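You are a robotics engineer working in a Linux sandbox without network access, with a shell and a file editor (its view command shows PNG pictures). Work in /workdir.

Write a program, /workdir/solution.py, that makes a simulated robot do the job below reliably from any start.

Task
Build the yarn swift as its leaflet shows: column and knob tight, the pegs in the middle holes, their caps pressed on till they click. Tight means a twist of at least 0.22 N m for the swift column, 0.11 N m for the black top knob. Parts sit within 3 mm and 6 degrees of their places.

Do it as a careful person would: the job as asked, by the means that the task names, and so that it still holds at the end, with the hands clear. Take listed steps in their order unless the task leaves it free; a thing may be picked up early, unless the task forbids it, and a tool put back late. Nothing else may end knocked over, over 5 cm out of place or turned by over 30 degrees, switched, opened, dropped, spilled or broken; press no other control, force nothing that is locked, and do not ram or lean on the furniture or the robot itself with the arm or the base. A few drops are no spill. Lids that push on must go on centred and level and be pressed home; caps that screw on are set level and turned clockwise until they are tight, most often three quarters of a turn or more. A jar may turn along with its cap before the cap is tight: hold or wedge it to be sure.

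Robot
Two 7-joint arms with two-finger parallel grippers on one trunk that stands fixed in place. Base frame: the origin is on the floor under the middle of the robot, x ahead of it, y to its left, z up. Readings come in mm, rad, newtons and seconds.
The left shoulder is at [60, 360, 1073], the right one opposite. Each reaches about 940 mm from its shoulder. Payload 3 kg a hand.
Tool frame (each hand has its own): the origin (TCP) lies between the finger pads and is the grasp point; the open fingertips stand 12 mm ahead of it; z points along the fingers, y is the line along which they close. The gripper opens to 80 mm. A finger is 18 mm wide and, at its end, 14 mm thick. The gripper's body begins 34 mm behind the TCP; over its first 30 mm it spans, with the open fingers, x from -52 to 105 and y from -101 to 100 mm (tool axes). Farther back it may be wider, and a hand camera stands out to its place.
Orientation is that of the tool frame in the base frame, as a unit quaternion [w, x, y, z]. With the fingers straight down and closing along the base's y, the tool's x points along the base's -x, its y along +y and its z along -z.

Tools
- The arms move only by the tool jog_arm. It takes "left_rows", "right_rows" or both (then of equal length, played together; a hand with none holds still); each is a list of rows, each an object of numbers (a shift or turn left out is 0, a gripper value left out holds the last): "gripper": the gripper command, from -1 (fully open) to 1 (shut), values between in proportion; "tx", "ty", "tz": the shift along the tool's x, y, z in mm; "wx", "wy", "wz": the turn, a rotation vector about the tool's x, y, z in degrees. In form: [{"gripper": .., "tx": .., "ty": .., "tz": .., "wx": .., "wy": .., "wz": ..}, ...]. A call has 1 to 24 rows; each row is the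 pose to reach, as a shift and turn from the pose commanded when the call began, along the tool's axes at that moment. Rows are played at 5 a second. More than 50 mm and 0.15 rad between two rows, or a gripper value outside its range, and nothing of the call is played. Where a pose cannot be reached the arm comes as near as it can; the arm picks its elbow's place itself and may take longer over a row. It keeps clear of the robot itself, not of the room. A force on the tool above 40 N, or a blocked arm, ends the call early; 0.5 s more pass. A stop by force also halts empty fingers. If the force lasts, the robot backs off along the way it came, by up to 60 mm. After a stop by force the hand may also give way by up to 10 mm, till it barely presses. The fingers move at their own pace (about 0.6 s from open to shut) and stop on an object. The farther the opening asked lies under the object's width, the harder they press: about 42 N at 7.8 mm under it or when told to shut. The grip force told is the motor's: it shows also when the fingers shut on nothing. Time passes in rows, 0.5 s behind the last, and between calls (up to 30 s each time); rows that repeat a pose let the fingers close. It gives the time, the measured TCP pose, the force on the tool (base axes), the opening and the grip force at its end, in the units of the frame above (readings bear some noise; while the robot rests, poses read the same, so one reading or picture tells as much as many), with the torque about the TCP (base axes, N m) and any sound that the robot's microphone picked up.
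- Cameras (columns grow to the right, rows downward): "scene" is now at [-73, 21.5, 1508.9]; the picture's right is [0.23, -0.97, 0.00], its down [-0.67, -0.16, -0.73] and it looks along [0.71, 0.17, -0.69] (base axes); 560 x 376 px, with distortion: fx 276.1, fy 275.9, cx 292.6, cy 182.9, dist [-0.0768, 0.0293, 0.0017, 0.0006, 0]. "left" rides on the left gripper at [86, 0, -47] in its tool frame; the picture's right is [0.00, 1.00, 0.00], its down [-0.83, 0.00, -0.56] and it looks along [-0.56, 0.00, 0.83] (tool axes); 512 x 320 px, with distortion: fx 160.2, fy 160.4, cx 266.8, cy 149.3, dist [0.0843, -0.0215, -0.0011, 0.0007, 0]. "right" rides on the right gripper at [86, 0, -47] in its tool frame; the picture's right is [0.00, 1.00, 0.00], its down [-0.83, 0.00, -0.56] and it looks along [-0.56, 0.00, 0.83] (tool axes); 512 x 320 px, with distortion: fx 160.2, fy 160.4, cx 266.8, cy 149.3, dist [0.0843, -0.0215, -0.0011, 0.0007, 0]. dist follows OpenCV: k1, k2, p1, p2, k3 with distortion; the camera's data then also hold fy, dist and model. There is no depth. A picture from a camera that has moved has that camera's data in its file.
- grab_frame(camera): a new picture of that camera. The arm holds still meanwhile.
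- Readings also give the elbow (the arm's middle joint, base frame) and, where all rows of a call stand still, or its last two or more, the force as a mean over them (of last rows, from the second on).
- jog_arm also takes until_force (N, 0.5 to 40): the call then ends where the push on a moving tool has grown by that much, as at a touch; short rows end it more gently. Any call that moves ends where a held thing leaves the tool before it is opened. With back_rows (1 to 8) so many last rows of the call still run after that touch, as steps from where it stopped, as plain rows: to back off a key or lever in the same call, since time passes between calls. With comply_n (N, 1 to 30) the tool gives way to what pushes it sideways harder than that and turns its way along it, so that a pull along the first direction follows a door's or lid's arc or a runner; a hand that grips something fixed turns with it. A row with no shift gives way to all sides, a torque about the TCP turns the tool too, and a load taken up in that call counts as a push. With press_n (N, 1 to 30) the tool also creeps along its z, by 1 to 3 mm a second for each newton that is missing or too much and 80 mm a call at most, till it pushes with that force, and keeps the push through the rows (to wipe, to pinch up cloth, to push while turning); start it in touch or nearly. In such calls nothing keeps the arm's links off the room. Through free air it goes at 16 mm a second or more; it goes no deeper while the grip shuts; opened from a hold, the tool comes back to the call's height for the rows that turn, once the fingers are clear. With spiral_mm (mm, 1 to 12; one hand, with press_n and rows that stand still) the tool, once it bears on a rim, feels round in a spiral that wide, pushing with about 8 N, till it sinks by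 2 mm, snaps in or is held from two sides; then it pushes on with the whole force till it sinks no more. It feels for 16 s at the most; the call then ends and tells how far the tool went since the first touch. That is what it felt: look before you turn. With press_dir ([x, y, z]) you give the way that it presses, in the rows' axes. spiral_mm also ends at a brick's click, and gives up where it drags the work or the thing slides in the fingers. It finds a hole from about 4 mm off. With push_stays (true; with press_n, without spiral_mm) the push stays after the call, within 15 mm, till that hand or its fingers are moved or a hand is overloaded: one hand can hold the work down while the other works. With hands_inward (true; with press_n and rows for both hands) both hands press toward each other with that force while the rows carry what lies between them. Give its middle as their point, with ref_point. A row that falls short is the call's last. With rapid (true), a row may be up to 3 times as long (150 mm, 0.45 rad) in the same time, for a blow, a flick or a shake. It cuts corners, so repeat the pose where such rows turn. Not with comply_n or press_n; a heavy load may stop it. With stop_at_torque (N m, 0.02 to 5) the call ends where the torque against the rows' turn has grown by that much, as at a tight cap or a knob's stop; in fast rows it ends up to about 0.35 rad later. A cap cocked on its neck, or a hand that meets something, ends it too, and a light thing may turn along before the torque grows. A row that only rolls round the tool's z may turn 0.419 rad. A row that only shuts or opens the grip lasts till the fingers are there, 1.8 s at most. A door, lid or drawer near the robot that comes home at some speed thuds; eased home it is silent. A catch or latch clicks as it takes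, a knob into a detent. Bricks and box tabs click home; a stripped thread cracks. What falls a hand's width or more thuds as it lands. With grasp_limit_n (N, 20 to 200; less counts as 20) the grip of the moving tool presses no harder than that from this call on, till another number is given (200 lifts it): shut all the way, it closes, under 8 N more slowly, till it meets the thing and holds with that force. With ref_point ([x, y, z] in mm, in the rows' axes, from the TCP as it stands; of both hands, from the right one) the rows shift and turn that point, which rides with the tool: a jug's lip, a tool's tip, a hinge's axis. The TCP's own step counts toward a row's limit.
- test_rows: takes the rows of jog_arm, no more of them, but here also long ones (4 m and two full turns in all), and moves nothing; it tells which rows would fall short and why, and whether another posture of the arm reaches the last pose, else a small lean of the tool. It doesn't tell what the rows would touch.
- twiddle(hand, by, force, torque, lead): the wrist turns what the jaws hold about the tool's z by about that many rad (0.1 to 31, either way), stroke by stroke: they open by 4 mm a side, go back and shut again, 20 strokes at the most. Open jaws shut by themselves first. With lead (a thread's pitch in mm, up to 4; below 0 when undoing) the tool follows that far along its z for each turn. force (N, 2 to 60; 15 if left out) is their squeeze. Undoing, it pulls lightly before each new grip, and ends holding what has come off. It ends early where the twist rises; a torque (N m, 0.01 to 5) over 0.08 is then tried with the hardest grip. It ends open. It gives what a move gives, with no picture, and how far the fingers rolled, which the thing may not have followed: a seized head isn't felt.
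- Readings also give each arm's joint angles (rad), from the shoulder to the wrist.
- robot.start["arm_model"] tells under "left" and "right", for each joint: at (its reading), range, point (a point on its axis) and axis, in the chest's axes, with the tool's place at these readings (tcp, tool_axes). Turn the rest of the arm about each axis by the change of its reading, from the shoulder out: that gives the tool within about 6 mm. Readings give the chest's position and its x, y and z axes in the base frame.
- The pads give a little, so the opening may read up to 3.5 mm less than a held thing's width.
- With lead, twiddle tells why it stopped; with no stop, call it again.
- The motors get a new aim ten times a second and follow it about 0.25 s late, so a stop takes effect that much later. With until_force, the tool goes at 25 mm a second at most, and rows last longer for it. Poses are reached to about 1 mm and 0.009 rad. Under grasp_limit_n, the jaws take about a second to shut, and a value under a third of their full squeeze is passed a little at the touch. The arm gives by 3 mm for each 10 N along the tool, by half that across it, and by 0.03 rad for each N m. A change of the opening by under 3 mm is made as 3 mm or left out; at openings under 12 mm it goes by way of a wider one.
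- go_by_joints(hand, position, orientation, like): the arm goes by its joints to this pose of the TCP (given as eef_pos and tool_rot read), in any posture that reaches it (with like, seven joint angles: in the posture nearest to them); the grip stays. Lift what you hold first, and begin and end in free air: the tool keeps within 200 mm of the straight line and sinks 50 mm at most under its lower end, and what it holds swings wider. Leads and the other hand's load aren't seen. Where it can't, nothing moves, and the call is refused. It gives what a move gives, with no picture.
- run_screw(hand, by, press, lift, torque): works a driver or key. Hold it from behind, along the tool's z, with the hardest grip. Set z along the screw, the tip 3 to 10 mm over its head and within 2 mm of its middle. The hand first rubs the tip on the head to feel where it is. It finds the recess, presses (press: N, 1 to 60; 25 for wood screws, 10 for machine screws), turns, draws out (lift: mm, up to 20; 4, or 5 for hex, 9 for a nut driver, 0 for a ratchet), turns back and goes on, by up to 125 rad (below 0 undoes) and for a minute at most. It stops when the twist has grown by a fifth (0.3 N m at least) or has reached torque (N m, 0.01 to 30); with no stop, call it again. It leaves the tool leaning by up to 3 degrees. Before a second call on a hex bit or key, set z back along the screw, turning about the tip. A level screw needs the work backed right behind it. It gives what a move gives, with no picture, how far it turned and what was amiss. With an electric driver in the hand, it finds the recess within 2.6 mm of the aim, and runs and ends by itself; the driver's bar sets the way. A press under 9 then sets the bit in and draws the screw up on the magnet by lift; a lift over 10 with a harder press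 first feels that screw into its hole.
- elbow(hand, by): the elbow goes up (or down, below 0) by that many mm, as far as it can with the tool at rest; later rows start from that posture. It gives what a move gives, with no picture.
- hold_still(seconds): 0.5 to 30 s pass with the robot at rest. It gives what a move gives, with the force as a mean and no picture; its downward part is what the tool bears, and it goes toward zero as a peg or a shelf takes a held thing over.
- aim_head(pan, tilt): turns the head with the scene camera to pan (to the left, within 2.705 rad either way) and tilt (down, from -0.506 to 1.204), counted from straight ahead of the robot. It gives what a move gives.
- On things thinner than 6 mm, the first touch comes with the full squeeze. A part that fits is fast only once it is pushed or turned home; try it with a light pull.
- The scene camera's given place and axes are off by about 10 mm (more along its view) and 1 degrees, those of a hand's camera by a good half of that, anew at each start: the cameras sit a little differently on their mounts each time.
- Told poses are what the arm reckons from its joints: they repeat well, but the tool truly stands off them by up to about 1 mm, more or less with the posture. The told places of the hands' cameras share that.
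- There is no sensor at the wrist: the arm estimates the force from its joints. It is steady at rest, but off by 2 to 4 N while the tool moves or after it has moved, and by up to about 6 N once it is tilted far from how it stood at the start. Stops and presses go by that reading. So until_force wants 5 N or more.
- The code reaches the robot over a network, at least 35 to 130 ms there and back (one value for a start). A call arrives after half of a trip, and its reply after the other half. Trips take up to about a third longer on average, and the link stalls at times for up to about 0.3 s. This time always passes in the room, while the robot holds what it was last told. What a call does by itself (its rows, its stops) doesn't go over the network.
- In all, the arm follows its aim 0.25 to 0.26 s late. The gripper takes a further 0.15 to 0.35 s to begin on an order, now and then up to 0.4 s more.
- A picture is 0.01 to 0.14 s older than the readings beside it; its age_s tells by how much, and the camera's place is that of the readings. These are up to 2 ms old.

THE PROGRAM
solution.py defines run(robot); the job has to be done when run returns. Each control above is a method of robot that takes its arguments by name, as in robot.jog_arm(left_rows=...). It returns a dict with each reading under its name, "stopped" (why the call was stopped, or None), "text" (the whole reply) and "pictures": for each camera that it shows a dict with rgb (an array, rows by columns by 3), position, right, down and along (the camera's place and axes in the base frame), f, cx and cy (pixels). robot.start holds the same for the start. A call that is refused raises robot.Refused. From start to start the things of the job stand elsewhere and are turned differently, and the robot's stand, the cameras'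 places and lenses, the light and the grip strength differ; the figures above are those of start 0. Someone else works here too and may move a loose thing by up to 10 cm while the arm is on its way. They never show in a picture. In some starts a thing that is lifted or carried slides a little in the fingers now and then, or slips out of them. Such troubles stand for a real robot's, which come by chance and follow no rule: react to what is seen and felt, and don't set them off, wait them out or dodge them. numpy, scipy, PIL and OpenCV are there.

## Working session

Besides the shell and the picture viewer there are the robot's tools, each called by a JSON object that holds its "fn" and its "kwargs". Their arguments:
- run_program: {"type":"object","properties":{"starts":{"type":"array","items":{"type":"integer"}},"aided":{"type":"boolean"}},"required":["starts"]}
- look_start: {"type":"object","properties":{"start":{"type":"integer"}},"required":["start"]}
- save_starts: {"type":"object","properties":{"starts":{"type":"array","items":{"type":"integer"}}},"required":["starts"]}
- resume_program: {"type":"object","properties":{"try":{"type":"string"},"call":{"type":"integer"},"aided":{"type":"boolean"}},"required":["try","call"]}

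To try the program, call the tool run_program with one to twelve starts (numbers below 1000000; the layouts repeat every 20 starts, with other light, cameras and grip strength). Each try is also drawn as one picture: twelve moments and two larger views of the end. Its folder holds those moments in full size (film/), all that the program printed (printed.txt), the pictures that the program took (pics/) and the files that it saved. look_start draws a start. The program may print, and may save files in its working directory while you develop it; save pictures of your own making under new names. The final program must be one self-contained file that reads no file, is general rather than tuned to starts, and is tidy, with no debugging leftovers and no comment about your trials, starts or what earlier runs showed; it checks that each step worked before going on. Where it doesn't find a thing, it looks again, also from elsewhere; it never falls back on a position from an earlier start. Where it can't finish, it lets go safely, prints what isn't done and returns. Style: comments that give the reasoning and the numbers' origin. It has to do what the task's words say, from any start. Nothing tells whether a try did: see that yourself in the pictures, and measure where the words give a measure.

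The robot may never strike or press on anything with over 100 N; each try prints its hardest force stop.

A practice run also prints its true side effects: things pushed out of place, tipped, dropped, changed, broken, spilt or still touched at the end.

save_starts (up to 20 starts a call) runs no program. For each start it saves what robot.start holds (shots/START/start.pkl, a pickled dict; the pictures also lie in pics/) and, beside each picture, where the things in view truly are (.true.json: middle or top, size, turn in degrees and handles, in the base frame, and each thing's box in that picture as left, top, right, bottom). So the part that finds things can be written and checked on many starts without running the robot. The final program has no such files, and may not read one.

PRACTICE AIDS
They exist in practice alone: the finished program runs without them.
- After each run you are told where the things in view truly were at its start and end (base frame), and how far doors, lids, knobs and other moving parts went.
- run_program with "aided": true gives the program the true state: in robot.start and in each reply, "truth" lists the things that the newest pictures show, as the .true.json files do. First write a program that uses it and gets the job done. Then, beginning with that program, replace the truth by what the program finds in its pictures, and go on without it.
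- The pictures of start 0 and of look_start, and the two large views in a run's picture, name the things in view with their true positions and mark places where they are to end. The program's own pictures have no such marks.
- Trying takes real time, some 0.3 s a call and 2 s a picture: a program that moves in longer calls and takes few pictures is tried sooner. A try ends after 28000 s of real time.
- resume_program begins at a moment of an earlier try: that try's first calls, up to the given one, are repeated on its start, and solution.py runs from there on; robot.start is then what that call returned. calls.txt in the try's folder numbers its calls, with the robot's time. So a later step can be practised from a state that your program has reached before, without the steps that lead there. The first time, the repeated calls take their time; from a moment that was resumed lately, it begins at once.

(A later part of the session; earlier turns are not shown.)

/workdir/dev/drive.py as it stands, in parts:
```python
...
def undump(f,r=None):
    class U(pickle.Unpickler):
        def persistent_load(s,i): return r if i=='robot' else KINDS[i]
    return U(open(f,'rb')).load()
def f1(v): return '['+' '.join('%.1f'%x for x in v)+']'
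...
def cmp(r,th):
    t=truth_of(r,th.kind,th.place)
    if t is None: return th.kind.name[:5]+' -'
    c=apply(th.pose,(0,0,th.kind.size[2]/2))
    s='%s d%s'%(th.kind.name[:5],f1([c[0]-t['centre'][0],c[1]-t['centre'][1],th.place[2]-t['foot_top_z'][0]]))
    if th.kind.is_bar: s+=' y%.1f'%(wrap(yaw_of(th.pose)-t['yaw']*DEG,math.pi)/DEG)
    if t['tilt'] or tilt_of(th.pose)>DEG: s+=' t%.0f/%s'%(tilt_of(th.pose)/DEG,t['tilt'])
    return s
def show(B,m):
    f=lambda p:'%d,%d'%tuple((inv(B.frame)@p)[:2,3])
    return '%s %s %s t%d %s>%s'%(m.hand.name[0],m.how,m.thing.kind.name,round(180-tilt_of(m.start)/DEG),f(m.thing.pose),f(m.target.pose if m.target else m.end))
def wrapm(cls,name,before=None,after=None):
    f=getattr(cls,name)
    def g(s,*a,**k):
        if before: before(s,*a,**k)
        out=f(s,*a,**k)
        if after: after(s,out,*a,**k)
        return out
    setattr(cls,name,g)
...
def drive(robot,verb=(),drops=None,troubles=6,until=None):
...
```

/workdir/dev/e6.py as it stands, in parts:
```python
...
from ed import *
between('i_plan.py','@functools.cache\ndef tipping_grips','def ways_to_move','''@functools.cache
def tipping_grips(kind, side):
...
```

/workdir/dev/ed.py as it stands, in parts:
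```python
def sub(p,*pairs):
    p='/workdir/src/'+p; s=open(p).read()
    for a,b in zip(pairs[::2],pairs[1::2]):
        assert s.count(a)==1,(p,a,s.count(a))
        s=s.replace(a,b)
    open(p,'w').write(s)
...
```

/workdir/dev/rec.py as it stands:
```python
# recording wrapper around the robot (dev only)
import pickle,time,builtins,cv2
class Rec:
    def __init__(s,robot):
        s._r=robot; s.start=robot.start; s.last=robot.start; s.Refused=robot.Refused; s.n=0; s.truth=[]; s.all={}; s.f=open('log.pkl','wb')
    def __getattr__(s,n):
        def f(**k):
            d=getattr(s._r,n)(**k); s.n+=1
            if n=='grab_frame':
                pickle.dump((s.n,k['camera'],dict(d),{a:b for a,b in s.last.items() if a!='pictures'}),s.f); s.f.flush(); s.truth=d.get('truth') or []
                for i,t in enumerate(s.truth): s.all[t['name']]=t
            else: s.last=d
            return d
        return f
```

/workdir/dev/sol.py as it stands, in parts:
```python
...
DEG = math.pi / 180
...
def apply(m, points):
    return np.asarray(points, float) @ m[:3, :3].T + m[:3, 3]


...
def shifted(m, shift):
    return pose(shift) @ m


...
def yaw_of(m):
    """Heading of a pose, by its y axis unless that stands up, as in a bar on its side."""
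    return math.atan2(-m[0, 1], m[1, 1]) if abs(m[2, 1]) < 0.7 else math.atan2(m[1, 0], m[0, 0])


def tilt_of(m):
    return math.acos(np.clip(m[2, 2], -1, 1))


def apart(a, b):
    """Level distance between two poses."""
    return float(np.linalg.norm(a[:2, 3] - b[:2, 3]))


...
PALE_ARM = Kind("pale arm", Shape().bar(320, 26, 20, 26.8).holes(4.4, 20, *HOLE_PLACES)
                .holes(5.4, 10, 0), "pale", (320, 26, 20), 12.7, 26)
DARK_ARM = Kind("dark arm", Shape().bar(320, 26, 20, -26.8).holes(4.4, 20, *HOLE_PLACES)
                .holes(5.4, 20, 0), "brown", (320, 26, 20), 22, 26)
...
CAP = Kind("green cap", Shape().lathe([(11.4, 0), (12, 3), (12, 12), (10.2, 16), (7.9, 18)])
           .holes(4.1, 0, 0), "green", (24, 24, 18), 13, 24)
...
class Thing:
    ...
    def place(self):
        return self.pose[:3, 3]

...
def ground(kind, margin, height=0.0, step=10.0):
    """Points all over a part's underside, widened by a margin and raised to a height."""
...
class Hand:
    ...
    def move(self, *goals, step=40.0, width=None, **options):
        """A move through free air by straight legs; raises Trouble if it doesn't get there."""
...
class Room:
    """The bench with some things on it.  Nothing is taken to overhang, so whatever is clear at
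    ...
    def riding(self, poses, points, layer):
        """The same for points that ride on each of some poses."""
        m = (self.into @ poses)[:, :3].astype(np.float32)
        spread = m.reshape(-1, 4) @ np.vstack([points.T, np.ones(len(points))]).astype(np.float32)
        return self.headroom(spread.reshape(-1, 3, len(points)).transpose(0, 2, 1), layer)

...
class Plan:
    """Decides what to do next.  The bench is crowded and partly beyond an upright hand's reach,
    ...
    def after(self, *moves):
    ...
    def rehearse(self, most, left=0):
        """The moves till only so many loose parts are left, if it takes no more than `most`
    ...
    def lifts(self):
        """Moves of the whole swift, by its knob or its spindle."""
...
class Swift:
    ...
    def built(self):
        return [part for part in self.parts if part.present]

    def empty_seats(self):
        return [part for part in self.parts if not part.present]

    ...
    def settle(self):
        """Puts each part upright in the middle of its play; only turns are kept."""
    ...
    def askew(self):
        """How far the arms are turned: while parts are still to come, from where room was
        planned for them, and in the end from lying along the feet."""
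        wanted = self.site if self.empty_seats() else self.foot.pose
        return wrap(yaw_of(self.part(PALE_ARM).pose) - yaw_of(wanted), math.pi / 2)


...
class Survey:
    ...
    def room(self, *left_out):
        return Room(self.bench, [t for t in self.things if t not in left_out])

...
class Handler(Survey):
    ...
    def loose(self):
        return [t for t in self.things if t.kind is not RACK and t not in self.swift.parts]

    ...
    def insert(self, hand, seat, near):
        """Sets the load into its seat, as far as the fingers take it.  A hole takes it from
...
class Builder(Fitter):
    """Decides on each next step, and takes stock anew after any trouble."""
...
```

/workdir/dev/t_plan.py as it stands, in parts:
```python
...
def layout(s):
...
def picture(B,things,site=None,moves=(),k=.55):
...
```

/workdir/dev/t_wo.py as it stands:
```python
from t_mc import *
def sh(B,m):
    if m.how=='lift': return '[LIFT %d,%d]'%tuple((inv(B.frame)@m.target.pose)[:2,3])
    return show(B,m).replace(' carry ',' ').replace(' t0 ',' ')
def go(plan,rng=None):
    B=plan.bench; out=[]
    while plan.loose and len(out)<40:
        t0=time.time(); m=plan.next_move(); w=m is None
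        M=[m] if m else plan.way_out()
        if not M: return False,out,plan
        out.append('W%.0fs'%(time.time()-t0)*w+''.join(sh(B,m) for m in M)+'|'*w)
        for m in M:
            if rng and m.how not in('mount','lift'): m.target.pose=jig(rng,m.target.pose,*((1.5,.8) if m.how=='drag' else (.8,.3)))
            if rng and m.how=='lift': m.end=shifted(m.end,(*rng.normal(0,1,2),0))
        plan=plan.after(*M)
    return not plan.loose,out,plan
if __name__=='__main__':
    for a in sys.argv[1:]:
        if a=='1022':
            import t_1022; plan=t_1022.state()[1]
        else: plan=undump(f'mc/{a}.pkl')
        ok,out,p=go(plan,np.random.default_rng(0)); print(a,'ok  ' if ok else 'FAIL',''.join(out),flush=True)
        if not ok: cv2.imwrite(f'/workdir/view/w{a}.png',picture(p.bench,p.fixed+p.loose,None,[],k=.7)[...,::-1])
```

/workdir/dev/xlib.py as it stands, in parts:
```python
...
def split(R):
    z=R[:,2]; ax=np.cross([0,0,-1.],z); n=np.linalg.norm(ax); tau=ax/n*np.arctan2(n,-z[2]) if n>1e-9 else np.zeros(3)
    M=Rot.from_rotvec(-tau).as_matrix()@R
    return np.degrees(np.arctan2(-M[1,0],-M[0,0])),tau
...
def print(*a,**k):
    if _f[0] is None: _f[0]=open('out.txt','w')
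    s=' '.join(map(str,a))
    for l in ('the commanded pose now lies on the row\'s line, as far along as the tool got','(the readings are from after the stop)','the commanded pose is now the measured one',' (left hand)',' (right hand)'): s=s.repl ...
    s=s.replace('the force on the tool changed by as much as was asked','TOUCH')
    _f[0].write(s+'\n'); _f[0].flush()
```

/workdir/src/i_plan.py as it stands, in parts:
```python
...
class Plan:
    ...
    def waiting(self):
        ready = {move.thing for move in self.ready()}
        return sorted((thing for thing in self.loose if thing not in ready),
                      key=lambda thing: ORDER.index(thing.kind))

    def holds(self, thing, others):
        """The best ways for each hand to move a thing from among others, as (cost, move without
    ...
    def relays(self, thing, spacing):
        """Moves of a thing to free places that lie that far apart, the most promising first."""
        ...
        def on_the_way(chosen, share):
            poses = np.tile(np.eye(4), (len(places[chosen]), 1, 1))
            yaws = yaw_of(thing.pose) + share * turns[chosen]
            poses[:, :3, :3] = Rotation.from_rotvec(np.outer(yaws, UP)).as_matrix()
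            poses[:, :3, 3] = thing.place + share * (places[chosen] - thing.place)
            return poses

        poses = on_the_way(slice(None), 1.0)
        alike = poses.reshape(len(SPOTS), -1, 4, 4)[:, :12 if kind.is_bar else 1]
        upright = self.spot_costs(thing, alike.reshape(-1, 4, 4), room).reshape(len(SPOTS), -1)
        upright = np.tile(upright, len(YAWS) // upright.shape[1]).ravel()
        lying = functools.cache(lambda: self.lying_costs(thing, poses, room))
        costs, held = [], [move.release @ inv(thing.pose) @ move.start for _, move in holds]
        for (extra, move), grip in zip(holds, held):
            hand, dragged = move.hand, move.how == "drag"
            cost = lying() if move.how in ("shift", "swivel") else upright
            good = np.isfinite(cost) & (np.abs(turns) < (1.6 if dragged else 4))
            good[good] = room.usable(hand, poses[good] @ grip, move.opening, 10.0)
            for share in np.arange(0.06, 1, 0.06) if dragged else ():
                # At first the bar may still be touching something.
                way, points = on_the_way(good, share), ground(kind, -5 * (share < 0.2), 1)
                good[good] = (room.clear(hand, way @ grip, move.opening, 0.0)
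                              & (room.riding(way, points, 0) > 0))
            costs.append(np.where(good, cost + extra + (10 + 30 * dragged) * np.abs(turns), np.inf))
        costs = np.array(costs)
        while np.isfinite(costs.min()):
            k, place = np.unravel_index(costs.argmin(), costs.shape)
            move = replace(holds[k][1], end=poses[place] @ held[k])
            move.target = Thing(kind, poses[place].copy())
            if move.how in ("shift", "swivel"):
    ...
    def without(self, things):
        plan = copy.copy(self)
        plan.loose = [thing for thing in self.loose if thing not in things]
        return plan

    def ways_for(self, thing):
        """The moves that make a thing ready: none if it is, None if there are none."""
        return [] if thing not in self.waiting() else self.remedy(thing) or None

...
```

```bash
cd /workdir/dev && sleep 560; cat mc/a.txt | tail -n +7; cat mc/b.txt | tail -n +26
```

```text
2 2 1 ok   site 150,419,60 cMccdccc.c...Wldd..ccWl.......... 229s 
2 2 2 ok   site 150,419,60 cMccdccc....Wlddccc............ 272s 
2 2 3 ok   site 150,419,60 cccdcccM....dcd............ 22s 
2 2 4 ok   site 150,419,60 cccdcMcc....dcd.Wl........... 38s 
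9 1 0 ok   site 135,320,15 cd.ccccd....d........... 37s (site 28s)
9 1 1 ok   site 135,320,15 cd.dccccd...Mc............ 22s 
9 1 2 ok   site 135,320,15 cdccc.cdMd............... 12s 
9 1 3 ok   site 135,320,15 cdM.dccccd............... 35s 
9 1 4 ok   site 135,320,15 cdM.dccccd............... 34s 
11 1 0 ok   site 120,320,45 cdcc.cd....d........... 22s (site 147s)
11 1 1 ok   site 120,320,45 cdcc.Mdc....d........... 21s 
11 1 2 ok   site 120,320,45 cdcc.cd....dMd........... 21s 
11 1 3 ok   site 120,320,45 cdMcc.cd....d........... 21s 
```

```bash
cd /workdir/dev && tail -22 drive.py && cat > stub_lift.py <<'EOF'
import sys,os
sys.path.insert(0,'/workdir/dev')
from drive import *
def run(robot):
    if int(os.getcwd().split('start')[-1])%20!=2:
        plan0=Builder.plan; done=set()
        def plan(B):
            n=len(B.swift.built())
            if n in (3,4,5,6,7,8,11) and n not in done:
                done.add(n); B.swift.settle(); loose=B.loose()
                p=Plan(B.bench,B.hands,[t for t in B.things if t not in loose],loose,B.swift.empty_seats())
                for m in itertools.islice((m for m in p.lifts() if 12<apart(m.start,m.end)<50),4):
                    if p.after(m).rehearse(4): return [m]
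            return plan0(B)
        Builder.plan=plan
    wrapm(Builder,'lift',after=lambda B,o,m:print('   lifted',cmp(B.robot,B.swift.foot),'aim',f1(m.target.place-B.swift.foot.place),'askew %.1f'%(B.swift.askew()/DEG)))
    drive(robot, verb=('fit','feel'), troubles=10)
EOF
cp stub_lift.py ../solution.py; python lint.py 2>&1 | tail; cat mc/a.txt | tail -n +11; cat mc/b.txt | tail -n +35
```

```text
    Hand.send=s2
def drive(robot,verb=(),drops=None,troubles=6,until=None):
    r=Rec(robot); VERB.update(verb); instrument(r); sol.MOST_TROUBLES=troubles
    if drops: dropper(r,drops,True)
    if until:
        step=Builder.step
        def st(B):
            step(B); B.done=B.done or until(B)
        Builder.step=st
    try: sol.run(r)
    except Exception: print('#%d'%r.n,traceback.format_exc()[-600:])
    print('END #%d t=%.0f cpu %.0f mem %d'%(r.n,r.last['time_s'],time.process_time(),resource.getrusage(0).ru_maxrss//1024))
def resume(robot,state,verb=()):
    r=Rec(robot); VERB.update(verb); instrument(r); B,r.n=undump(state,r)
    for h in B.hands:
        aim=h.aim; h.read(robot.start)
        if h.error(aim)>15: h.aim=h.pose.copy()
    return r,B
def tru(r,h,*names):
    h.look()
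    for t in r.truth:
        if any(n in t['name'] for n in names): print('    T',t['name'],t['centre'],t['yaw'],t['tilt'],t['foot_top_z'])
undefined ['self']
unused []
unused methods []
unknown attrs set()
```

{"fn": "run_program", "kwargs": {"starts": [242,262,1022,244,246,254], "aided": true}}

```text
start 242: the program ran to its end; ended at 1466 s after 946 calls; force stops 0; side effects: none; picture: runs/070_start242/film.png
truly, at the start (base frame, mm): studded swift foot middle [818.0, 260.0, 762.0], turned -110.0 degrees; cross foot middle [695.0, 108.0, 756.0], turned -97.0 degrees; white bearing ring middle [650.0, 331.0, 748.0], turned 20.0 degrees; brass washer middle [626.0, 130.0, 747.0], turned 121.0 degrees; pale swift arm middle [729.0, 461.0, 755.0], turned 2.0 degrees; dark swift arm middle [765.0, 410.0, 755.0], turned 0.0 degrees; skein peg middle [627.0, -49.0, 791.0], turned -94.0 degrees; skein peg middle [669.0, -52.0, 791.0], turned -94.0 degrees; skein peg middle [711.0, -55.0, 791.0], turned -94.0 degrees; skein peg middle [753.0, -58.0, 791.0], turned -94.0 degrees; swift column middle [867.0, 70.0, 785.0], turned -131.0 degrees; black top knob middle [909.0, -101.0, 757.0], turned -96.0 degrees; green peg cap middle [604.0, -136.0, 754.0], turned -177.0 degrees; green peg cap middle [784.0, -106.0, 754.0], turned -113.0 degrees; green peg cap middle [856.0, -137.0, 754.0], turned 0.0 degrees; green peg cap middle [771.0, 2.0, 754.0], turned 2.0 degrees
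truly, at the end (base frame, mm): studded swift foot middle [717.0, 223.0, 762.0], turned 0.0 degrees; cross foot middle [716.0, 224.0, 756.0], turned 90.0 degrees; brass washer middle [717.0, 224.0, 835.0], turned 89.0 degrees; pale swift arm middle [716.0, 224.0, 823.0], turned -1.0 degrees; dark swift arm middle [716.0, 224.0, 823.0], turned 89.0 degrees; skein peg middle [714.0, 109.0, 861.0], turned -107.0 degrees; skein peg middle [719.0, 339.0, 861.0], turned -163.0 degrees; skein peg middle [831.0, 222.0, 861.0], turned -58.0 degrees; skein peg middle [601.0, 226.0, 861.0], turned 60.0 degrees; swift column middle [717.0, 223.0, 807.0], turned 12.0 degrees; black top knob middle [717.0, 223.0, 851.0], turned 9.0 degrees; green peg cap middle [831.0, 222.0, 902.0], turned -81.0 degrees; green peg cap middle [601.0, 226.0, 902.0], turned -37.0 degrees; green peg cap middle [714.0, 109.0, 902.0], turned -125.0 degrees; green peg cap middle [719.0, 339.0, 902.0], turned 1.0 degrees; blue tension roller middle [590.0, 629.0, 757.0], turned -90.0 degrees

start 262: the program ran to its end; ended at 795 s after 431 calls; force stops 0; side effects: none; picture: runs/070_start262/film.png
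truly, at the start (base frame, mm): studded swift foot middle [818.0, 260.0, 762.0], turned -110.0 degrees; cross foot middle [695.0, 108.0, 756.0], turned -97.0 degrees; white bearing ring middle [650.0, 331.0, 748.0], turned 20.0 degrees; brass washer middle [626.0, 130.0, 747.0], turned 121.0 degrees; pale swift arm middle [729.0, 461.0, 755.0], turned 2.0 degrees; dark swift arm middle [765.0, 410.0, 755.0], turned 0.0 degrees; skein peg middle [627.0, -49.0, 791.0], turned -94.0 degrees; skein peg middle [669.0, -52.0, 791.0], turned -94.0 degrees; skein peg middle [711.0, -55.0, 791.0], turned -94.0 degrees; skein peg middle [753.0, -58.0, 791.0], turned -94.0 degrees; swift column middle [867.0, 70.0, 785.0], turned -131.0 degrees; black top knob middle [909.0, -101.0, 757.0], turned -96.0 degrees; green peg cap middle [604.0, -136.0, 754.0], turned -177.0 degrees; green peg cap middle [784.0, -106.0, 754.0], turned -113.0 degrees; green peg cap middle [856.0, -137.0, 754.0], turned 0.0 degrees; green peg cap middle [771.0, 2.0, 754.0], turned 2.0 degrees
truly, at the end (base frame, mm): studded swift foot middle [736.0, 221.0, 762.0], turned -120.0 degrees; cross foot middle [736.0, 221.0, 756.0], turned -30.0 degrees; white bearing ring middle [737.0, 221.0, 810.0], turned 32.0 degrees; brass washer middle [588.0, 68.0, 747.0], turned 119.0 degrees; pale swift arm middle [729.0, 461.0, 755.0], turned 2.0 degrees; dark swift arm middle [765.0, 410.0, 755.0], turned 0.0 degrees; skein peg middle [627.0, -49.0, 791.0], turned -94.0 degrees; skein peg middle [669.0, -52.0, 791.0], turned -94.0 degrees; skein peg middle [711.0, -55.0, 791.0], turned -94.0 degrees; skein peg middle [753.0, -58.0, 791.0], turned -94.0 degrees; swift column middle [736.0, 221.0, 807.0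], turned -6.0 degrees; black top knob middle [675.0, -126.0, 757.0], turned -21.0 degrees; green peg cap middle [604.0, -136.0, 754.0], turned -177.0 degrees; green peg cap middle [784.0, -106.0, 754.0], turned -113.0 degrees; green peg cap middle [585.0, 129.0, 754.0], turned 1.0 degrees; green peg cap middle [749.0, 13.0, 754.0], turned 1.0 degrees

start 1022: the program ran to its end; ended at 1438 s after 946 calls; force stops 1, the hardest at 40 N; side effects: none; picture: runs/070_start1022/film.png
truly, at the start (base frame, mm): studded swift foot middle [818.0, 260.0, 762.0], turned -110.0 degrees; cross foot middle [695.0, 108.0, 756.0], turned -97.0 degrees; white bearing ring middle [650.0, 331.0, 748.0], turned 20.0 degrees; brass washer middle [626.0, 130.0, 747.0], turned 121.0 degrees; pale swift arm middle [729.0, 461.0, 755.0], turned 2.0 degrees; dark swift arm middle [765.0, 410.0, 755.0], turned 0.0 degrees; skein peg middle [627.0, -49.0, 791.0], turned -94.0 degrees; skein peg middle [669.0, -52.0, 791.0], turned -94.0 degrees; skein peg middle [711.0, -55.0, 791.0], turned -94.0 degrees; skein peg middle [753.0, -58.0, 791.0], turned -94.0 degrees; swift column middle [867.0, 70.0, 785.0], turned -131.0 degrees; black top knob middle [909.0, -101.0, 757.0], turned -96.0 degrees; green peg cap middle [604.0, -136.0, 754.0], turned -177.0 degrees; green peg cap middle [784.0, -106.0, 754.0], turned -113.0 degrees; green peg cap middle [856.0, -137.0, 754.0], turned 0.0 degrees; green peg cap middle [771.0, 2.0, 754.0], turned 2.0 degrees
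truly, at the end (base frame, mm): studded swift foot middle [735.0, 220.0, 762.0], turned 12.0 degrees; cross foot middle [735.0, 220.0, 756.0], turned 103.0 degrees; brass washer middle [735.0, 220.0, 835.0], turned 78.0 degrees; pale swift arm middle [735.0, 221.0, 823.0], turned 15.0 degrees; dark swift arm middle [735.0, 221.0, 823.0], turned -77.0 degrees; skein peg middle [761.0, 109.0, 861.0], turned -85.0 degrees; skein peg middle [709.0, 333.0, 861.0], turned -152.0 degrees; skein peg middle [846.0, 249.0, 861.0], turned 60.0 degrees; skein peg middle [624.0, 191.0, 861.0], turned -116.0 degrees; swift column middle [735.0, 220.0, 807.0], turned -7.0 degrees; black top knob middle [735.0, 220.0, 851.0], turned 19.0 degrees; green peg cap middle [846.0, 249.0, 902.0], turned -73.0 degrees; green peg cap middle [624.0, 191.0, 902.0], turned 167.0 degrees; green peg cap middle [761.0, 109.0, 902.0], turned 165.0 degrees; green peg cap middle [709.0, 333.0, 902.0], turned -3.0 degrees; black end cap middle [598.0, 573.0, 751.0], turned -90.0 degrees

start 244: the program ran to its end; ended at 1313 s after 865 calls; force stops 0; side effects: none; picture: runs/070_start244/film.png
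truly, at the start (base frame, mm): studded swift foot middle [631.0, 14.0, 762.0], turned 176.0 degrees; cross foot middle [477.0, -50.0, 756.0], turned -43.0 degrees; white bearing ring middle [768.0, 234.0, 748.0], turned 56.0 degrees; brass washer middle [814.0, 205.0, 747.0], turned 65.0 degrees; pale swift arm middle [718.0, 131.0, 755.0], turned -45.0 degrees; dark swift arm middle [760.0, 173.0, 755.0], turned -45.0 degrees; skein peg middle [369.0, -48.0, 791.0], turned -137.0 degrees; skein peg middle [398.0, -79.0, 791.0], turned -137.0 degrees; skein peg middle [426.0, -110.0, 791.0], turned -137.0 degrees; skein peg middle [455.0, -141.0, 791.0], turned -137.0 degrees; swift column middle [413.0, -178.0, 785.0], turned 9.0 degrees; black top knob middle [465.0, -228.0, 757.0], turned 62.0 degrees; green peg cap middle [289.0, -112.0, 754.0], turned 61.0 degrees; green peg cap middle [339.0, -156.0, 754.0], turned 154.0 degrees; green peg cap middle [498.0, -315.0, 754.0], turned 59.0 degrees; green peg cap middle [581.0, -184.0, 754.0], turned -105.0 degrees
truly, at the end (base frame, mm): studded swift foot middle [615.0, 14.0, 762.0], turned 173.0 degrees; cross foot middle [614.0, 15.0, 756.0], turned -97.0 degrees; brass washer middle [614.0, 14.0, 835.0], turned -45.0 degrees; pale swift arm middle [614.0, 15.0, 823.0], turned 175.0 degrees; dark swift arm middle [614.0, 15.0, 823.0], turned -97.0 degrees; skein peg middle [600.0, -99.0, 861.0], turned -137.0 degrees; skein peg middle [500.0, 25.0, 861.0], turned -79.0 degrees; skein peg middle [628.0, 129.0, 861.0], turned 177.0 degrees; skein peg middle [729.0, 5.0, 861.0], turned -105.0 degrees; swift column middle [615.0, 14.0, 807.0], turned 90.0 degrees; black top knob middle [615.0, 14.0, 851.0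], turned -103.0 degrees; green peg cap middle [500.0, 25.0, 902.0], turned 162.0 degrees; green peg cap middle [729.0, 5.0, 902.0], turned -110.0 degrees; green peg cap middle [628.0, 129.0, 902.0], turned 93.0 degrees; green peg cap middle [600.0, -99.0, 902.0], turned 164.0 degrees

start 246: the program ran to its end; ended at 1973 s after 1341 calls; force stops 1, the hardest at 40 N; side effects: none; picture: runs/070_start246/film.png
truly, at the start (base frame, mm): studded swift foot middle [621.0, 244.0, 762.0], turned -112.0 degrees; cross foot middle [651.0, 46.0, 756.0], turned 2.0 degrees; white bearing ring middle [751.0, 173.0, 748.0], turned 9.0 degrees; brass washer middle [523.0, 150.0, 747.0], turned -179.0 degrees; pale swift arm middle [665.0, 400.0, 755.0], turned 0.0 degrees; dark swift arm middle [648.0, 452.0, 755.0], turned -4.0 degrees; skein peg middle [532.0, -7.0, 791.0], turned -90.0 degrees; skein peg middle [574.0, -7.0, 791.0], turned -90.0 degrees; skein peg middle [616.0, -7.0, 791.0], turned -90.0 degrees; skein peg middle [658.0, -7.0, 791.0], turned -90.0 degrees; swift column middle [786.0, 314.0, 785.0], turned -133.0 degrees; black top knob middle [758.0, 235.0, 757.0], turned -28.0 degrees; green peg cap middle [517.0, 228.0, 754.0], turned -42.0 degrees; green peg cap middle [516.0, -65.0, 754.0], turned -82.0 degrees; green peg cap middle [769.0, -75.0, 754.0], turned 59.0 degrees; green peg cap middle [818.0, -96.0, 754.0], turned -134.0 degrees
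truly, at the end (base frame, mm): studded swift foot middle [675.0, 205.0, 762.0], turned -54.0 degrees; cross foot middle [674.0, 205.0, 756.0], turned 36.0 degrees; brass washer middle [675.0, 204.0, 835.0], turned -172.0 degrees; pale swift arm middle [675.0, 204.0, 823.0], turned -54.0 degrees; dark swift arm middle [675.0, 204.0, 823.0], turned -142.0 degrees; skein peg middle [766.0, 274.0, 861.0], turned 28.0 degrees; skein peg middle [742.0, 111.0, 861.0], turned -9.0 degrees; skein peg middle [584.0, 134.0, 861.0], turned 170.0 degrees; skein peg middle [608.0, 297.0, 861.0], turned -126.0 degrees; swift column middle [675.0, 205.0, 807.0], turned -77.0 degrees; black top knob middle [675.0, 205.0, 851.0], turned -30.0 degrees; green peg cap middle [766.0, 274.0, 902.0], turned -12.0 degrees; green peg cap middle [608.0, 297.0, 902.0], turned -45.0 degrees; green peg cap middle [584.0, 133.0, 902.0], turned 31.0 degrees; green peg cap middle [742.0, 111.0, 902.0], turned -91.0 degrees; black end cap middle [498.0, 623.0, 751.0], turned -90.0 degrees

start 254: the program ran to its end; ended at 1462 s after 907 calls; force stops 0; side effects: none; picture: runs/070_start254/film.png
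truly, at the start (base frame, mm): studded swift foot middle [740.0, 38.0, 762.0], turned 159.0 degrees; cross foot middle [563.0, 99.0, 756.0], turned 96.0 degrees; white bearing ring middle [784.0, 264.0, 748.0], turned 57.0 degrees; brass washer middle [590.0, 260.0, 747.0], turned 78.0 degrees; pale swift arm middle [707.0, 343.0, 755.0], turned 1.0 degrees; dark swift arm middle [799.0, 437.0, 755.0], turned -175.0 degrees; skein peg middle [582.0, -57.0, 791.0], turned -90.0 degrees; skein peg middle [624.0, -57.0, 791.0], turned -90.0 degrees; skein peg middle [666.0, -57.0, 791.0], turned -90.0 degrees; skein peg middle [708.0, -57.0, 791.0], turned -90.0 degrees; swift column middle [818.0, 134.0, 785.0], turned -105.0 degrees; black top knob middle [729.0, -135.0, 757.0], turned 91.0 degrees; green peg cap middle [569.0, -120.0, 754.0], turned 160.0 degrees; green peg cap middle [640.0, -139.0, 754.0], turned 4.0 degrees; green peg cap middle [843.0, -108.0, 754.0], turned 130.0 degrees; green peg cap middle [777.0, -88.0, 754.0], turned 61.0 degrees
truly, at the end (base frame, mm): studded swift foot middle [685.0, 114.0, 762.0], turned 58.0 degrees; cross foot middle [685.0, 114.0, 756.0], turned 148.0 degrees; brass washer middle [685.0, 114.0, 835.0], turned 89.0 degrees; pale swift arm middle [685.0, 114.0, 823.0], turned -121.0 degrees; dark swift arm middle [685.0, 115.0, 823.0], turned 149.0 degrees; skein peg middle [783.0, 55.0, 861.0], turned -152.0 degrees; skein peg middle [625.0, 16.0, 861.0], turned -168.0 degrees; skein peg middle [587.0, 174.0, 861.0], turned 74.0 degrees; skein peg middle [745.0, 213.0, 861.0], turned -10.0 degrees; swift column middle [685.0, 114.0, 807.0], turned -43.0 degrees; black top knob middle [685.0, 114.0, 851.0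], turned -134.0 degrees; green peg cap middle [625.0, 16.0, 902.0], turned 7.0 degrees; green peg cap middle [745.0, 213.0, 902.0], turned 23.0 degrees; green peg cap middle [783.0, 55.0, 902.0], turned -172.0 degrees; green peg cap middle [587.0, 174.0, 902.0], turned 148.0 degrees; black end cap middle [548.0, 573.0, 751.0], turned -90.0 degrees
```

```bash
cd /workdir; cp runs/069_start1013/solution.py solution.py; for s in 242 262 1022 244 246 254; do echo "== $s"; grep -E "lift|TROUBLE|Trouble|Not done|built|END|prepared|twist of|drag|carry" runs/070_start$s/out.txt | cut -c1-170; done; cat dev/mc/a.txt | tail -n +11 | awk '{print}' | cut -c1-100; cat dev/mc/b.txt | tail -n +35 | cut -c1-100
```

```text
== 242
#87 TROUBLE Trouble('the peg rack is nowhere to be seen') @ ['survey']
Trouble: the peg rack is nowhere to be seen.
prepared cpu 168 17 things; site [150.0 400.0 0.0]
#130 t=259 l carry cross foot t0 130,282>150,270
#148 t=320 l carry column t23 302,244>70,190
#164 t=340 l carry brass washer t0 61,304>30,530
#181 t=363 r carry black knob t47 344,73>110,50
#201 t=403 l carry green cap t8 206,176>190,190
#235 t=458 l drag dark arm t0 200,584>170,570
#276 t=526 r carry green cap t10 290,37>50,250
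The column takes a twist of 0.40 N m.
#458 t=767 l carry dark arm t0 170,570>210,270
#474 t=790 l drag pale arm t0 164,636>170,570
The black knob takes a twist of 0.21 N m.
The yarn swift is built.
END #946 t=1466 cpu 274 mem 353
== 262
prepared cpu 596 17 things; site [180.0 400.0 60.0]
#39 t=76 l carry cross foot t0 138,285>170,250
#58 t=138 l drag studded foot t0 266,433>210,430
#69 t=157 l carry column t23 309,241>50,370
#85 t=178 l carry brass washer t0 70,309>30,250
#102 t=199 r carry black knob t47 343,69>110,50
#123 t=239 l carry green cap t8 210,176>190,190
#141 t=267 r carry green cap t10 289,35>30,310
The column takes a twist of 0.32 N m.
#366 TROUBLE Trouble('no hand can get the pale arm to its seat') @ ['plan']
Trouble: no hand can get the pale arm to its seat.
#381 TROUBLE Trouble('no hand can get the pale arm to its seat') @ ['plan']
Trouble: no hand can get the pale arm to its seat.
#397 TROUBLE Trouble('no hand can get the pale arm to its seat') @ ['plan']
Trouble: no hand can get the pale arm to its seat.
#413 TROUBLE Trouble('no hand can get the pale arm to its seat') @ ['plan']
Trouble: no hand can get the pale arm to its seat.
#428 TROUBLE Trouble('no hand can get the pale arm to its seat') @ ['plan']
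Trouble: no hand can get the pale arm to its seat.
Not done: the pale arm isn't on; the dark arm isn't on; the brass washer isn't on; the black knob isn't on; the peg isn't on; the peg isn't on; the peg isn't on; the peg 
END #431 t=795 cpu 1660 mem 247
== 1022
prepared cpu 143 17 things; site [180.0 400.0 15.0]
#39 t=75 l carry cross foot t0 135,286>130,270
#46 t=119 l carry cross foot t0 138,333>130,270
#49 t=124 l carry cross foot t0 139,340>130,270
#64 t=145 l drag studded foot t0 263,434>210,430
#76 t=166 l carry column t23 306,242>69,430
#92 t=187 r carry brass washer t0 66,309>30,189
#109 t=212 r carry black knob t47 342,70>90,30
#127 t=244 r carry green cap t10 288,36>150,210
#146 t=277 l carry green cap t8 208,177>90,190
The column takes a twist of 0.52 N m.
#369 t=571 l drag dark arm t0 214,585>230,569
#380 t=590 l carry dark arm t0 231,570>150,269
#396 t=612 l drag pale arm t0 179,638>190,570
#470 t=719 l carry green cap t10 150,209>70,249
The black knob takes a twist of 0.28 N m.
#682 TROUBLE Trouble("the peg doesn't show where it should be") @ ['make', 'mount', 'take', 'grasp', 'look_round']
Trouble: the peg doesn't show where it should be.
#712 TROUBLE Trouble("the peg doesn't show where it should be") @ ['make', 'mount', 'take', 'grasp', 'look_round']
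Trouble: the peg doesn't show where it should be.
The yarn swift is built.
END #946 t=1438 cpu 276 mem 239
== 244
prepared cpu 64 17 things; site [210.0 380.0 45.0]
#42 t=79 l drag cross foot t0 158,227>230,290
#54 t=136 l carry pale arm t0 199,525>70,370
#70 t=157 l drag dark arm t0 199,585>169,569
#81 t=177 l carry brass washer t8 215,645>230,630
#97 t=196 l carry green cap t8 324,206>270,190
The column takes a twist of 0.33 N m.
#293 t=443 l lift column t0 213,380>229,389
#302 TROUBLE Trouble('the left hand was stopped: stopped in row 8: the held thing left the tool; ') @ ['make', 'lift', 'move']
Trouble: the left hand was stopped: stopped in row 8: the held thing left the tool; .
#343 t=525 l lift column t0 213,379>229,370
   lifted studd d[-0.9 -0.8 -0.1] y0.1 aim [0.5 0.0 0.1] askew -0.9
#377 t=575 l lift column t0 229,369>229,350
   lifted studd d[-0.8 -1.0 -0.1] y-0.4 aim [0.3 0.1 0.1] askew -1.2
#415 t=635 l lift column t0 229,349>229,369
   lifted studd d[-0.6 -1.1 -0.2] y0.2 aim [0.2 0.4 0.2] askew -4.6
#447 t=691 l lift column t0 229,369>210,370
   lifted studd d[0.1 -1.4 -0.3] y0.1 aim [0.4 -0.2 0.3] askew -6.7
The black knob takes a twist of 0.35 N m.
#604 t=908 l lift black knob t0 210,369>230,370
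   lifted studd d[-0.5 -1.4 0.1] y-0.4 aim [0.1 0.7 -0.1] askew -7.2
#684 t=1042 l lift black knob t0 229,369>210,370
   lifted studd d[-0.8 -1.1 -0.1] y-0.3 aim [0.2 0.5 0.1] askew -0.5
The yarn swift is built.
END #865 t=1313 cpu 220 mem 242
== 246
prepared cpu 65 17 things; site [180.0 320.0 135.0]
#40 t=79 l drag cross foot t0 185,170>249,150
#54 t=136 l carry brass washer t0 58,274>30,290
#73 t=161 l carry black knob t0 293,359>230,50
#90 t=188 r carry green cap t8 351,28>170,50
#107 t=216 l carry green cap t0 52,353>30,350
#143 t=269 l drag pale arm t0 200,524>170,510
#166 TROUBLE Trouble('the left hand was stopped: stopped in row 4: the held thing left the tool; ') @ ['make', 'mount', 'insert', 'line_up', 'go', 'move']
Trouble: the left hand was stopped: stopped in row 4: the held thing left the tool; .
#168 TROUBLE Trouble('the cross foot slipped out of the fingers') @ ['free_hand', 'set_down', 'look_at_load', 'check_load']
Trouble: the cross foot slipped out of the fingers.
#195 t=367 l carry cross foot t13 268,187>269,150
#204 TROUBLE Trouble('the fingers closed to 10 mm on the cross foot') @ ['make', 'carry', 'take', 'grasp']
Trouble: the fingers closed to 10 mm on the cross foot.
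The column takes a twist of 0.43 N m.
#438 t=766 l lift column t0 183,318>190,290
   lifted studd d[0.0 1.1 0.1] y0.2 aim [-0.1 0.4 -0.1] askew -1.9
#472 t=815 l lift column t0 189,290>190,310
#481 TROUBLE Trouble('the left hand was stopped: stopped in row 7: the held thing left the tool; ') @ ['make', 'lift', 'move']
Trouble: the left hand was stopped: stopped in row 7: the held thing left the tool; .
#520 t=894 l lift column t0 192,290>210,290
   lifted studd d[0.0 0.5 0.0] y0.3 aim [-0.1 0.1 -0.0] askew -6.7
#559 t=958 l lift column t0 210,290>229,290
   lifted studd d[0.8 1.2 0.2] y0.5 aim [0.2 -0.6 -0.2] askew -7.0
#592 t=1019 l lift column t0 229,290>230,310
   lifted studd d[0.2 0.5 0.1] y0.7 aim [-0.3 0.1 -0.1] askew -8.4
The black knob takes a twist of 0.02 N m.
The black knob takes a twist of 0.07 N m.
The black knob takes a twist of 0.03 N m.
The black knob takes a twist of 0.06 N m.
The black knob takes a twist of 0.09 N m.
The black knob takes a twist of 0.39 N m.
#1059 t=1525 l lift black knob t0 233,306>210,309
   lifted studd d[0.0 1.3 -0.0] y-0.5 aim [-0.1 -0.7 0.0] askew -9.2
#1139 t=1648 l lift black knob t0 209,310>210,330
   lifted studd d[-0.2 0.8 0.2] y0.4 aim [0.0 -0.2 -0.2] askew -0.4
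The yarn swift is built.
END #1341 t=1973 cpu 320 mem 240
== 254
prepared cpu 62 17 things; site [180.0 300.0 60.0]
#39 t=79 l drag studded foot t0 224,213>209,290
#51 t=134 l drag dark arm t0 284,610>290,590
#63 t=154 l carry brass washer t0 74,435>109,450
#69 TROUBLE Trouble("the brass washer doesn't show where it should be") @ ['make', 'carry', 'take', 'grasp', 'refit']
Trouble: the brass washer doesn't show where it should be.
#98 t=222 l carry brass washer t0 137,394>109,450
#114 t=245 r carry green cap t10 327,65>49,450
#197 TROUBLE Trouble('the left hand fell short by 4 mm') @ ['make', 'mount', 'insert', 'feel_in', 'move']
Trouble: the left hand fell short by 4 mm.
The column takes a twist of 0.44 N m.
#369 t=633 l lift column t0 183,299>169,290
   lifted studd d[0.7 0.4 -0.0] y0.0 aim [-0.6 0.7 0.0] askew -1.0
#403 t=685 l lift column t0 170,289>150,290
   lifted studd d[0.8 0.3 0.0] y0.7 aim [-0.7 0.8 -0.0] askew -1.3
#436 t=735 l lift column t0 150,289>169,290
   lifted studd d[0.3 -0.1 -0.0] y0.5 aim [-1.2 1.2 0.0] askew -1.3
#474 t=795 l lift column t0 170,289>149,290
   lifted studd d[0.4 -0.3 -0.0] y0.5 aim [-0.3 0.3 0.0] askew -1.2
#506 t=843 l lift column t0 150,289>170,290
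   lifted studd d[0.2 0.5 0.0] y0.5 aim [-0.2 0.5 -0.0] askew -1.2
The black knob takes a twist of 0.31 N m.
#662 t=1064 l lift black knob t0 170,290>149,290
   lifted studd d[0.3 0.1 0.1] y-0.4 aim [-1.2 -0.1 -0.1] askew -2.2
#742 t=1202 l lift black knob t0 151,291>170,290
   lifted studd d[0.2 0.3 -0.1] y-0.3 aim [-0.1 0.8 0.1] askew -0.6
The yarn swift is built.
END #907 t=1462 cpu 229 mem 242
2 3 0 ok   site 195,380,120 ccdccdccc................ 79s (site 616s)
2 3 1 ok   site 195,380,120 ccdccdccc..M.............. 68s 
2 3 2 ok   site 195,380,120 ccdccdccM..c.............. 73s 
2 3 3 ok   site 195,380,120 ccdccdcMcc................ 51s 
2 3 4 ok   site 195,380,120 ccdccMccc................ 53s 
0 1 0 FAIL green cap site 150,299,30 ddcccc.c....dd..........W 24s (site 847s)
0 1 1 FAIL green cap site 150,299,30 ddcccc.c.M...dd..........W 31s 
0 1 2 FAIL green cap site 150,299,30 ddcccc.Mcc....dd..........W 36s 
0 1 3 FAIL green cap site 150,299,30 dMcccc.dcc....dd..........W 45s 
0 1 4 FAIL green cap site 150,299,30 ddMccc.c....dd..........W 35s 
4 1 0 ok   site 210,380,45 dcdcc................ 2s (site 9s)
4 1 1 ok   site 210,380,45 dcdcc................ 2s 
4 1 2 ok   site 210,380,45 dcdcc.M............... 3s 
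4 1 3 ok   site 210,380,45 dcdcc.......M......... 3s 
4 1 4 ok   site 210,380,45 Mdcdcc................ 3s 
6 1 0 ok   site 180,320,45 dcccc.d............... 4s (site 23s)
6 1 1 ok   site 180,320,45 dcccc.dM............... 4s 
6 1 2 ok   site 180,320,45 dcccc.d....M........... 4s 
6 1 3 ok   site 180,320,45 Mdcccc.d............... 5s 
6 1 4 ok   site 180,320,45 dcccc.d....Mc........... 5s 
10 1 0 ok   site 134,380,135 ccc.d..c..d........... 18s (site 18s)
10 1 1 ok   site 134,380,135 ccc.dcM....d........... 11s 
10 1 2 ok   site 134,380,135 ccc.d....d........... 10s 
10 1 3 ok   site 134,380,135 ccc.d.M...d........... 12s 
10 1 4 ok   site 134,380,135 ccc.dMc....d........... 13s 
12 1 0 ok   site 164,360,60 cccc.d....d........... 16s (site 79s)
12 1 1 ok   site 164,360,60 ccccM.d....d........... 15s 
12 1 2 ok   site 164,360,60 cccc.Md....d........... 14s 
12 1 3 ok   site 164,360,60 cccc.d....d.M.......... 16s 
12 1 4 ok   site 164,360,60 ccMcc.d....d........... 22s 
14 1 0 ok   site 179,300,60 ddcc................ 3s (site 10s)
14 1 1 ok   site 179,300,60 ddcc................ 3s 
14 1 2 ok   site 179,300,60 ddcc.......M......... 3s 
14 1 3 ok   site 179,300,60 ddcMc................ 3s 
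14 1 4 ok   site 179,300,60 ddMc................ 3s 
16 1 0 ok   site 150,300,45 dcccc.d....d........... 10s (site 33s)
16 1 1 ok   site 150,300,45 dcccMc.d....d........... 13s 
16 1 2 ok   site 150,300,45 dMcccc.d....d........... 12s 
16 1 3 ok   site 150,300,45 dcccc.d....Md........... 11s 
16 1 4 ok   site 150,300,45 dcccc.MScd.....d........... 86s 
18 1 0 ok   site 135,360,15 dcccc.cc....d........... 9s (site 14s)
18 1 1 ok   site 135,360,15 dcccc.c....d.MWlcc.......... 14s 
18 1 2 ok   site 135,360,15 dcccc...Mc..d........... 10s 
18 1 3 ok   site 135,360,15 dcMcc.ccc....d........... 15s 
18 1 4 ok   site 135,360,15 dcccMc.....d........... 8s 
11 1 4 FAIL dark arm site 120,320,45 cdcc.cd....MW 245s 
13 1 0 ok   site 135,380,15 cccc.....d........... 16s (site 26s)
13 1 1 ok   site 135,380,15 ccMc.....d........... 17s 
13 1 2 ok   site 135,380,15 Mcccc.....d........... 19s 
13 1 3 ok   site 135,380,15 cccc.....d..Mc......... 28s 
13 1 4 ok   site 135,380,15 cccc.....dM........... 30s 
15 1 0 ok   site 180,260,135 cdcdc................ 151s (site 86s)
15 1 1 ok   site 180,260,135 cdcddScd.dMc............... 344s 
15 1 2 ok   site 180,260,135 cdcdc.M............... 66s 
15 1 3 ok   site 180,260,135 cdcdc.....Md........... 79s 
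15 1 4 ok   site 180,260,135 cdcddcM................ 83s 
17 1 0 ok   site 180,360,165 ccccc.dd....d........... 39s (site 127s)
17 1 1 ok   site 180,360,165 ccccc.cd..c.Md.d........... 43s 
17 1 2 ok   site 180,360,165 ccccc.cd..M..d........... 37s 
17 1 3 ok   site 180,360,165 ccccc.cd..M..d........... 20s 
17 1 4 ok   site 180,360,165 ccccc.Md....d........... 15s 
19 1 0 ok   site 134,340,150 dccdcc................ 3s (site 10s)
19 1 1 ok   site 134,340,150 dccdMc................ 3s 
19 1 2 ok   site 134,340,150 dccdcc..M.............. 3s 
19 1 3 ok   site 134,340,150 dMccdcc................ 2s 
19 1 4 ok   site 134,340,150 dccdcc....M............ 3s 
```

```bash
cd /workdir/dev && pkill -f t_mc.py; cat > t_262.py <<'EOF'
from t_wo import *
def planof(f):
    b=undump(f)[0]; b.swift.settle(); loose=b.loose()
    return b,Plan(b.bench,b.hands,[t for t in b.things if t not in loose],loose,b.swift.empty_seats())
if __name__=='__main__':
    b,p=planof('/workdir/runs/070_start262/trouble_381.pkl'); B=p.bench
    print('lean',tilt_of(B.leaflet.pose)/DEG,apply(inv(B.frame),B.leaflet.place).round(1),B.frame[:2,3],yaw_of(B.frame)/DEG)
    for t in p.loose:
        if t.kind.is_bar: print(t.kind.name,apply(inv(B.frame),t.place).round(),t.place.round(),t in p.waiting(),[(round(c),m.how) for c,m in p.holds(t,p.fixed+p.loose)[0]],[show(B,m) for m in itertools.islice(p.relays(t,45),6)])
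    pale=[t for t in p.loose if t.kind is PALE_ARM][0]; dark=[t for t in p.loose if t.kind is DARK_ARM][0]
    print('nodark',[show(B,m) for m in p.without([dark]).ways_for(pale) or []])
    q=undump('mc/0_1_0.pkl')
    for t in q.waiting(): print(t.kind.name,apply(inv(q.bench.frame),t.place).round(),t.place.round(),[round(math.dist(t.place[:2],h.shoulder[:2])) for h in q.hands],apply(inv(q.bench.frame),q.bench.leaflet.place).round(1),q.bench.frame[:2,3])
    print([(t.place.round()) for t in layout(0)[3] if t.kind is CAP],layout(0)[0].frame[:2,3])
    cv2.imwrite('/tmp/a.png',np.hstack([picture(B,p.fixed+p.loose,None,[],k=.7),picture(q.bench,q.fixed+q.loose,None,[],k=.7)])[...,::-1])
EOF
OMP_NUM_THREADS=1 timeout 200 python t_262.py
```

```text
lean 8.3616718909789 [367.7 369.6   0.1] [ 566.22 -182.54] 1.9446544510215855
dark arm [218. 585.   0.] [764. 410. 745.] True [(50, 'drag'), (50, 'drag'), (55, 'drag'), (61, 'drag')] []
pale arm [184. 638.   0.] [728. 461. 745.] True [(91, 'drag'), (91, 'drag'), (111, 'drag'), (151, 'drag')] []
nodark ['[l drag pale  t0 183,637>250,590]']
green cap [376. 188.   0.] [894.  63. 745.] [885, 935] [366.3 355.5   2.2] [ 517.96 -124.15]
[array([630., -67., 745.]), array([752., -55., 745.]), array([866., -49., 745.]), array([895.,  64., 745.])] [ 565. -125.]
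```

View /tmp/a.png

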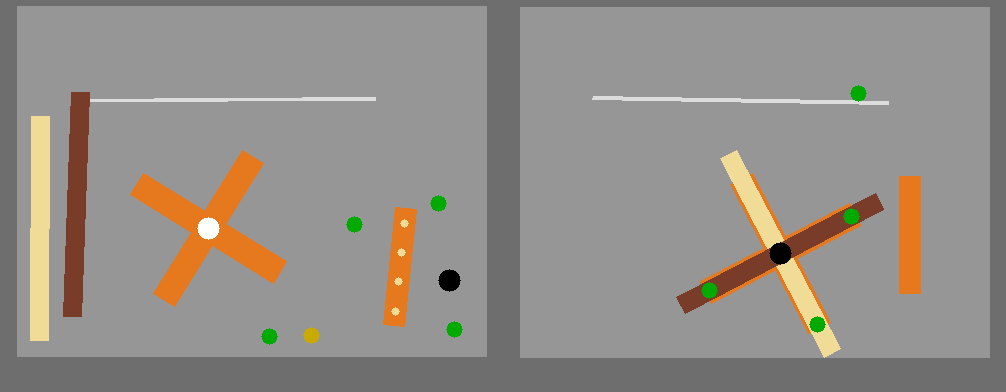

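```bash
cd /workdir/dev && sed -n '/^def ground/,/^$/p' sol.py && python - <<'EOF'
from ed import sub
sub('i_plan.py','''                # At first the bar may still be touching something.
                way, points = on_the_way(good, share), ground(kind, -5 * (share < 0.2), 1)
''','''                way, points = on_the_way(good, share), outlines[int(share < 0.2)]
''','''        costs, held = [], [move.release @ inv(thing.pose) @ move.start for _, move in holds]
''','''        costs, held = [], [move.release @ inv(thing.pose) @ move.start for _, move in holds]
        # At first a dragged bar may still be touching something.  Its end may even seem to be in
        # the leaflet, whose edges are only known to about 10 mm.
        outlines = [points[Room(room.bench, []).riding(thing.pose @ shifted(
            np.tile(np.eye(4), (len(points), 1, 1)), points), np.zeros((1, 3)), 0) > 0]
            for points in (ground(kind, 0, 1), ground(kind, -5, 1))]
''')
EOF
sed -n '/^def shifted/,/^$/p;/^def apply/,/^$/p' sol.py
```

```text
def ground(kind, margin, height=0.0, step=10.0):
    """Points all over a part's underside, widened by a margin and raised to a height."""
    length, width, _ = kind.size
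    x, y = (np.linspace(-s / 2, s / 2, math.ceil(s / step) + 1) for s in (length, width))
    points = box_points(x, y, [0])
    if not kind.is_bar:
        points *= (width / 2 / np.maximum(np.linalg.norm(points, axis=1), width / 2))[:, None]
    return points * (1 + 2 * margin / np.array([length, width, 1])) + height * UP

def apply(m, points):
    return np.asarray(points, float) @ m[:3, :3].T + m[:3, 3]

def shifted(m, shift):
    return pose(shift) @ m
```

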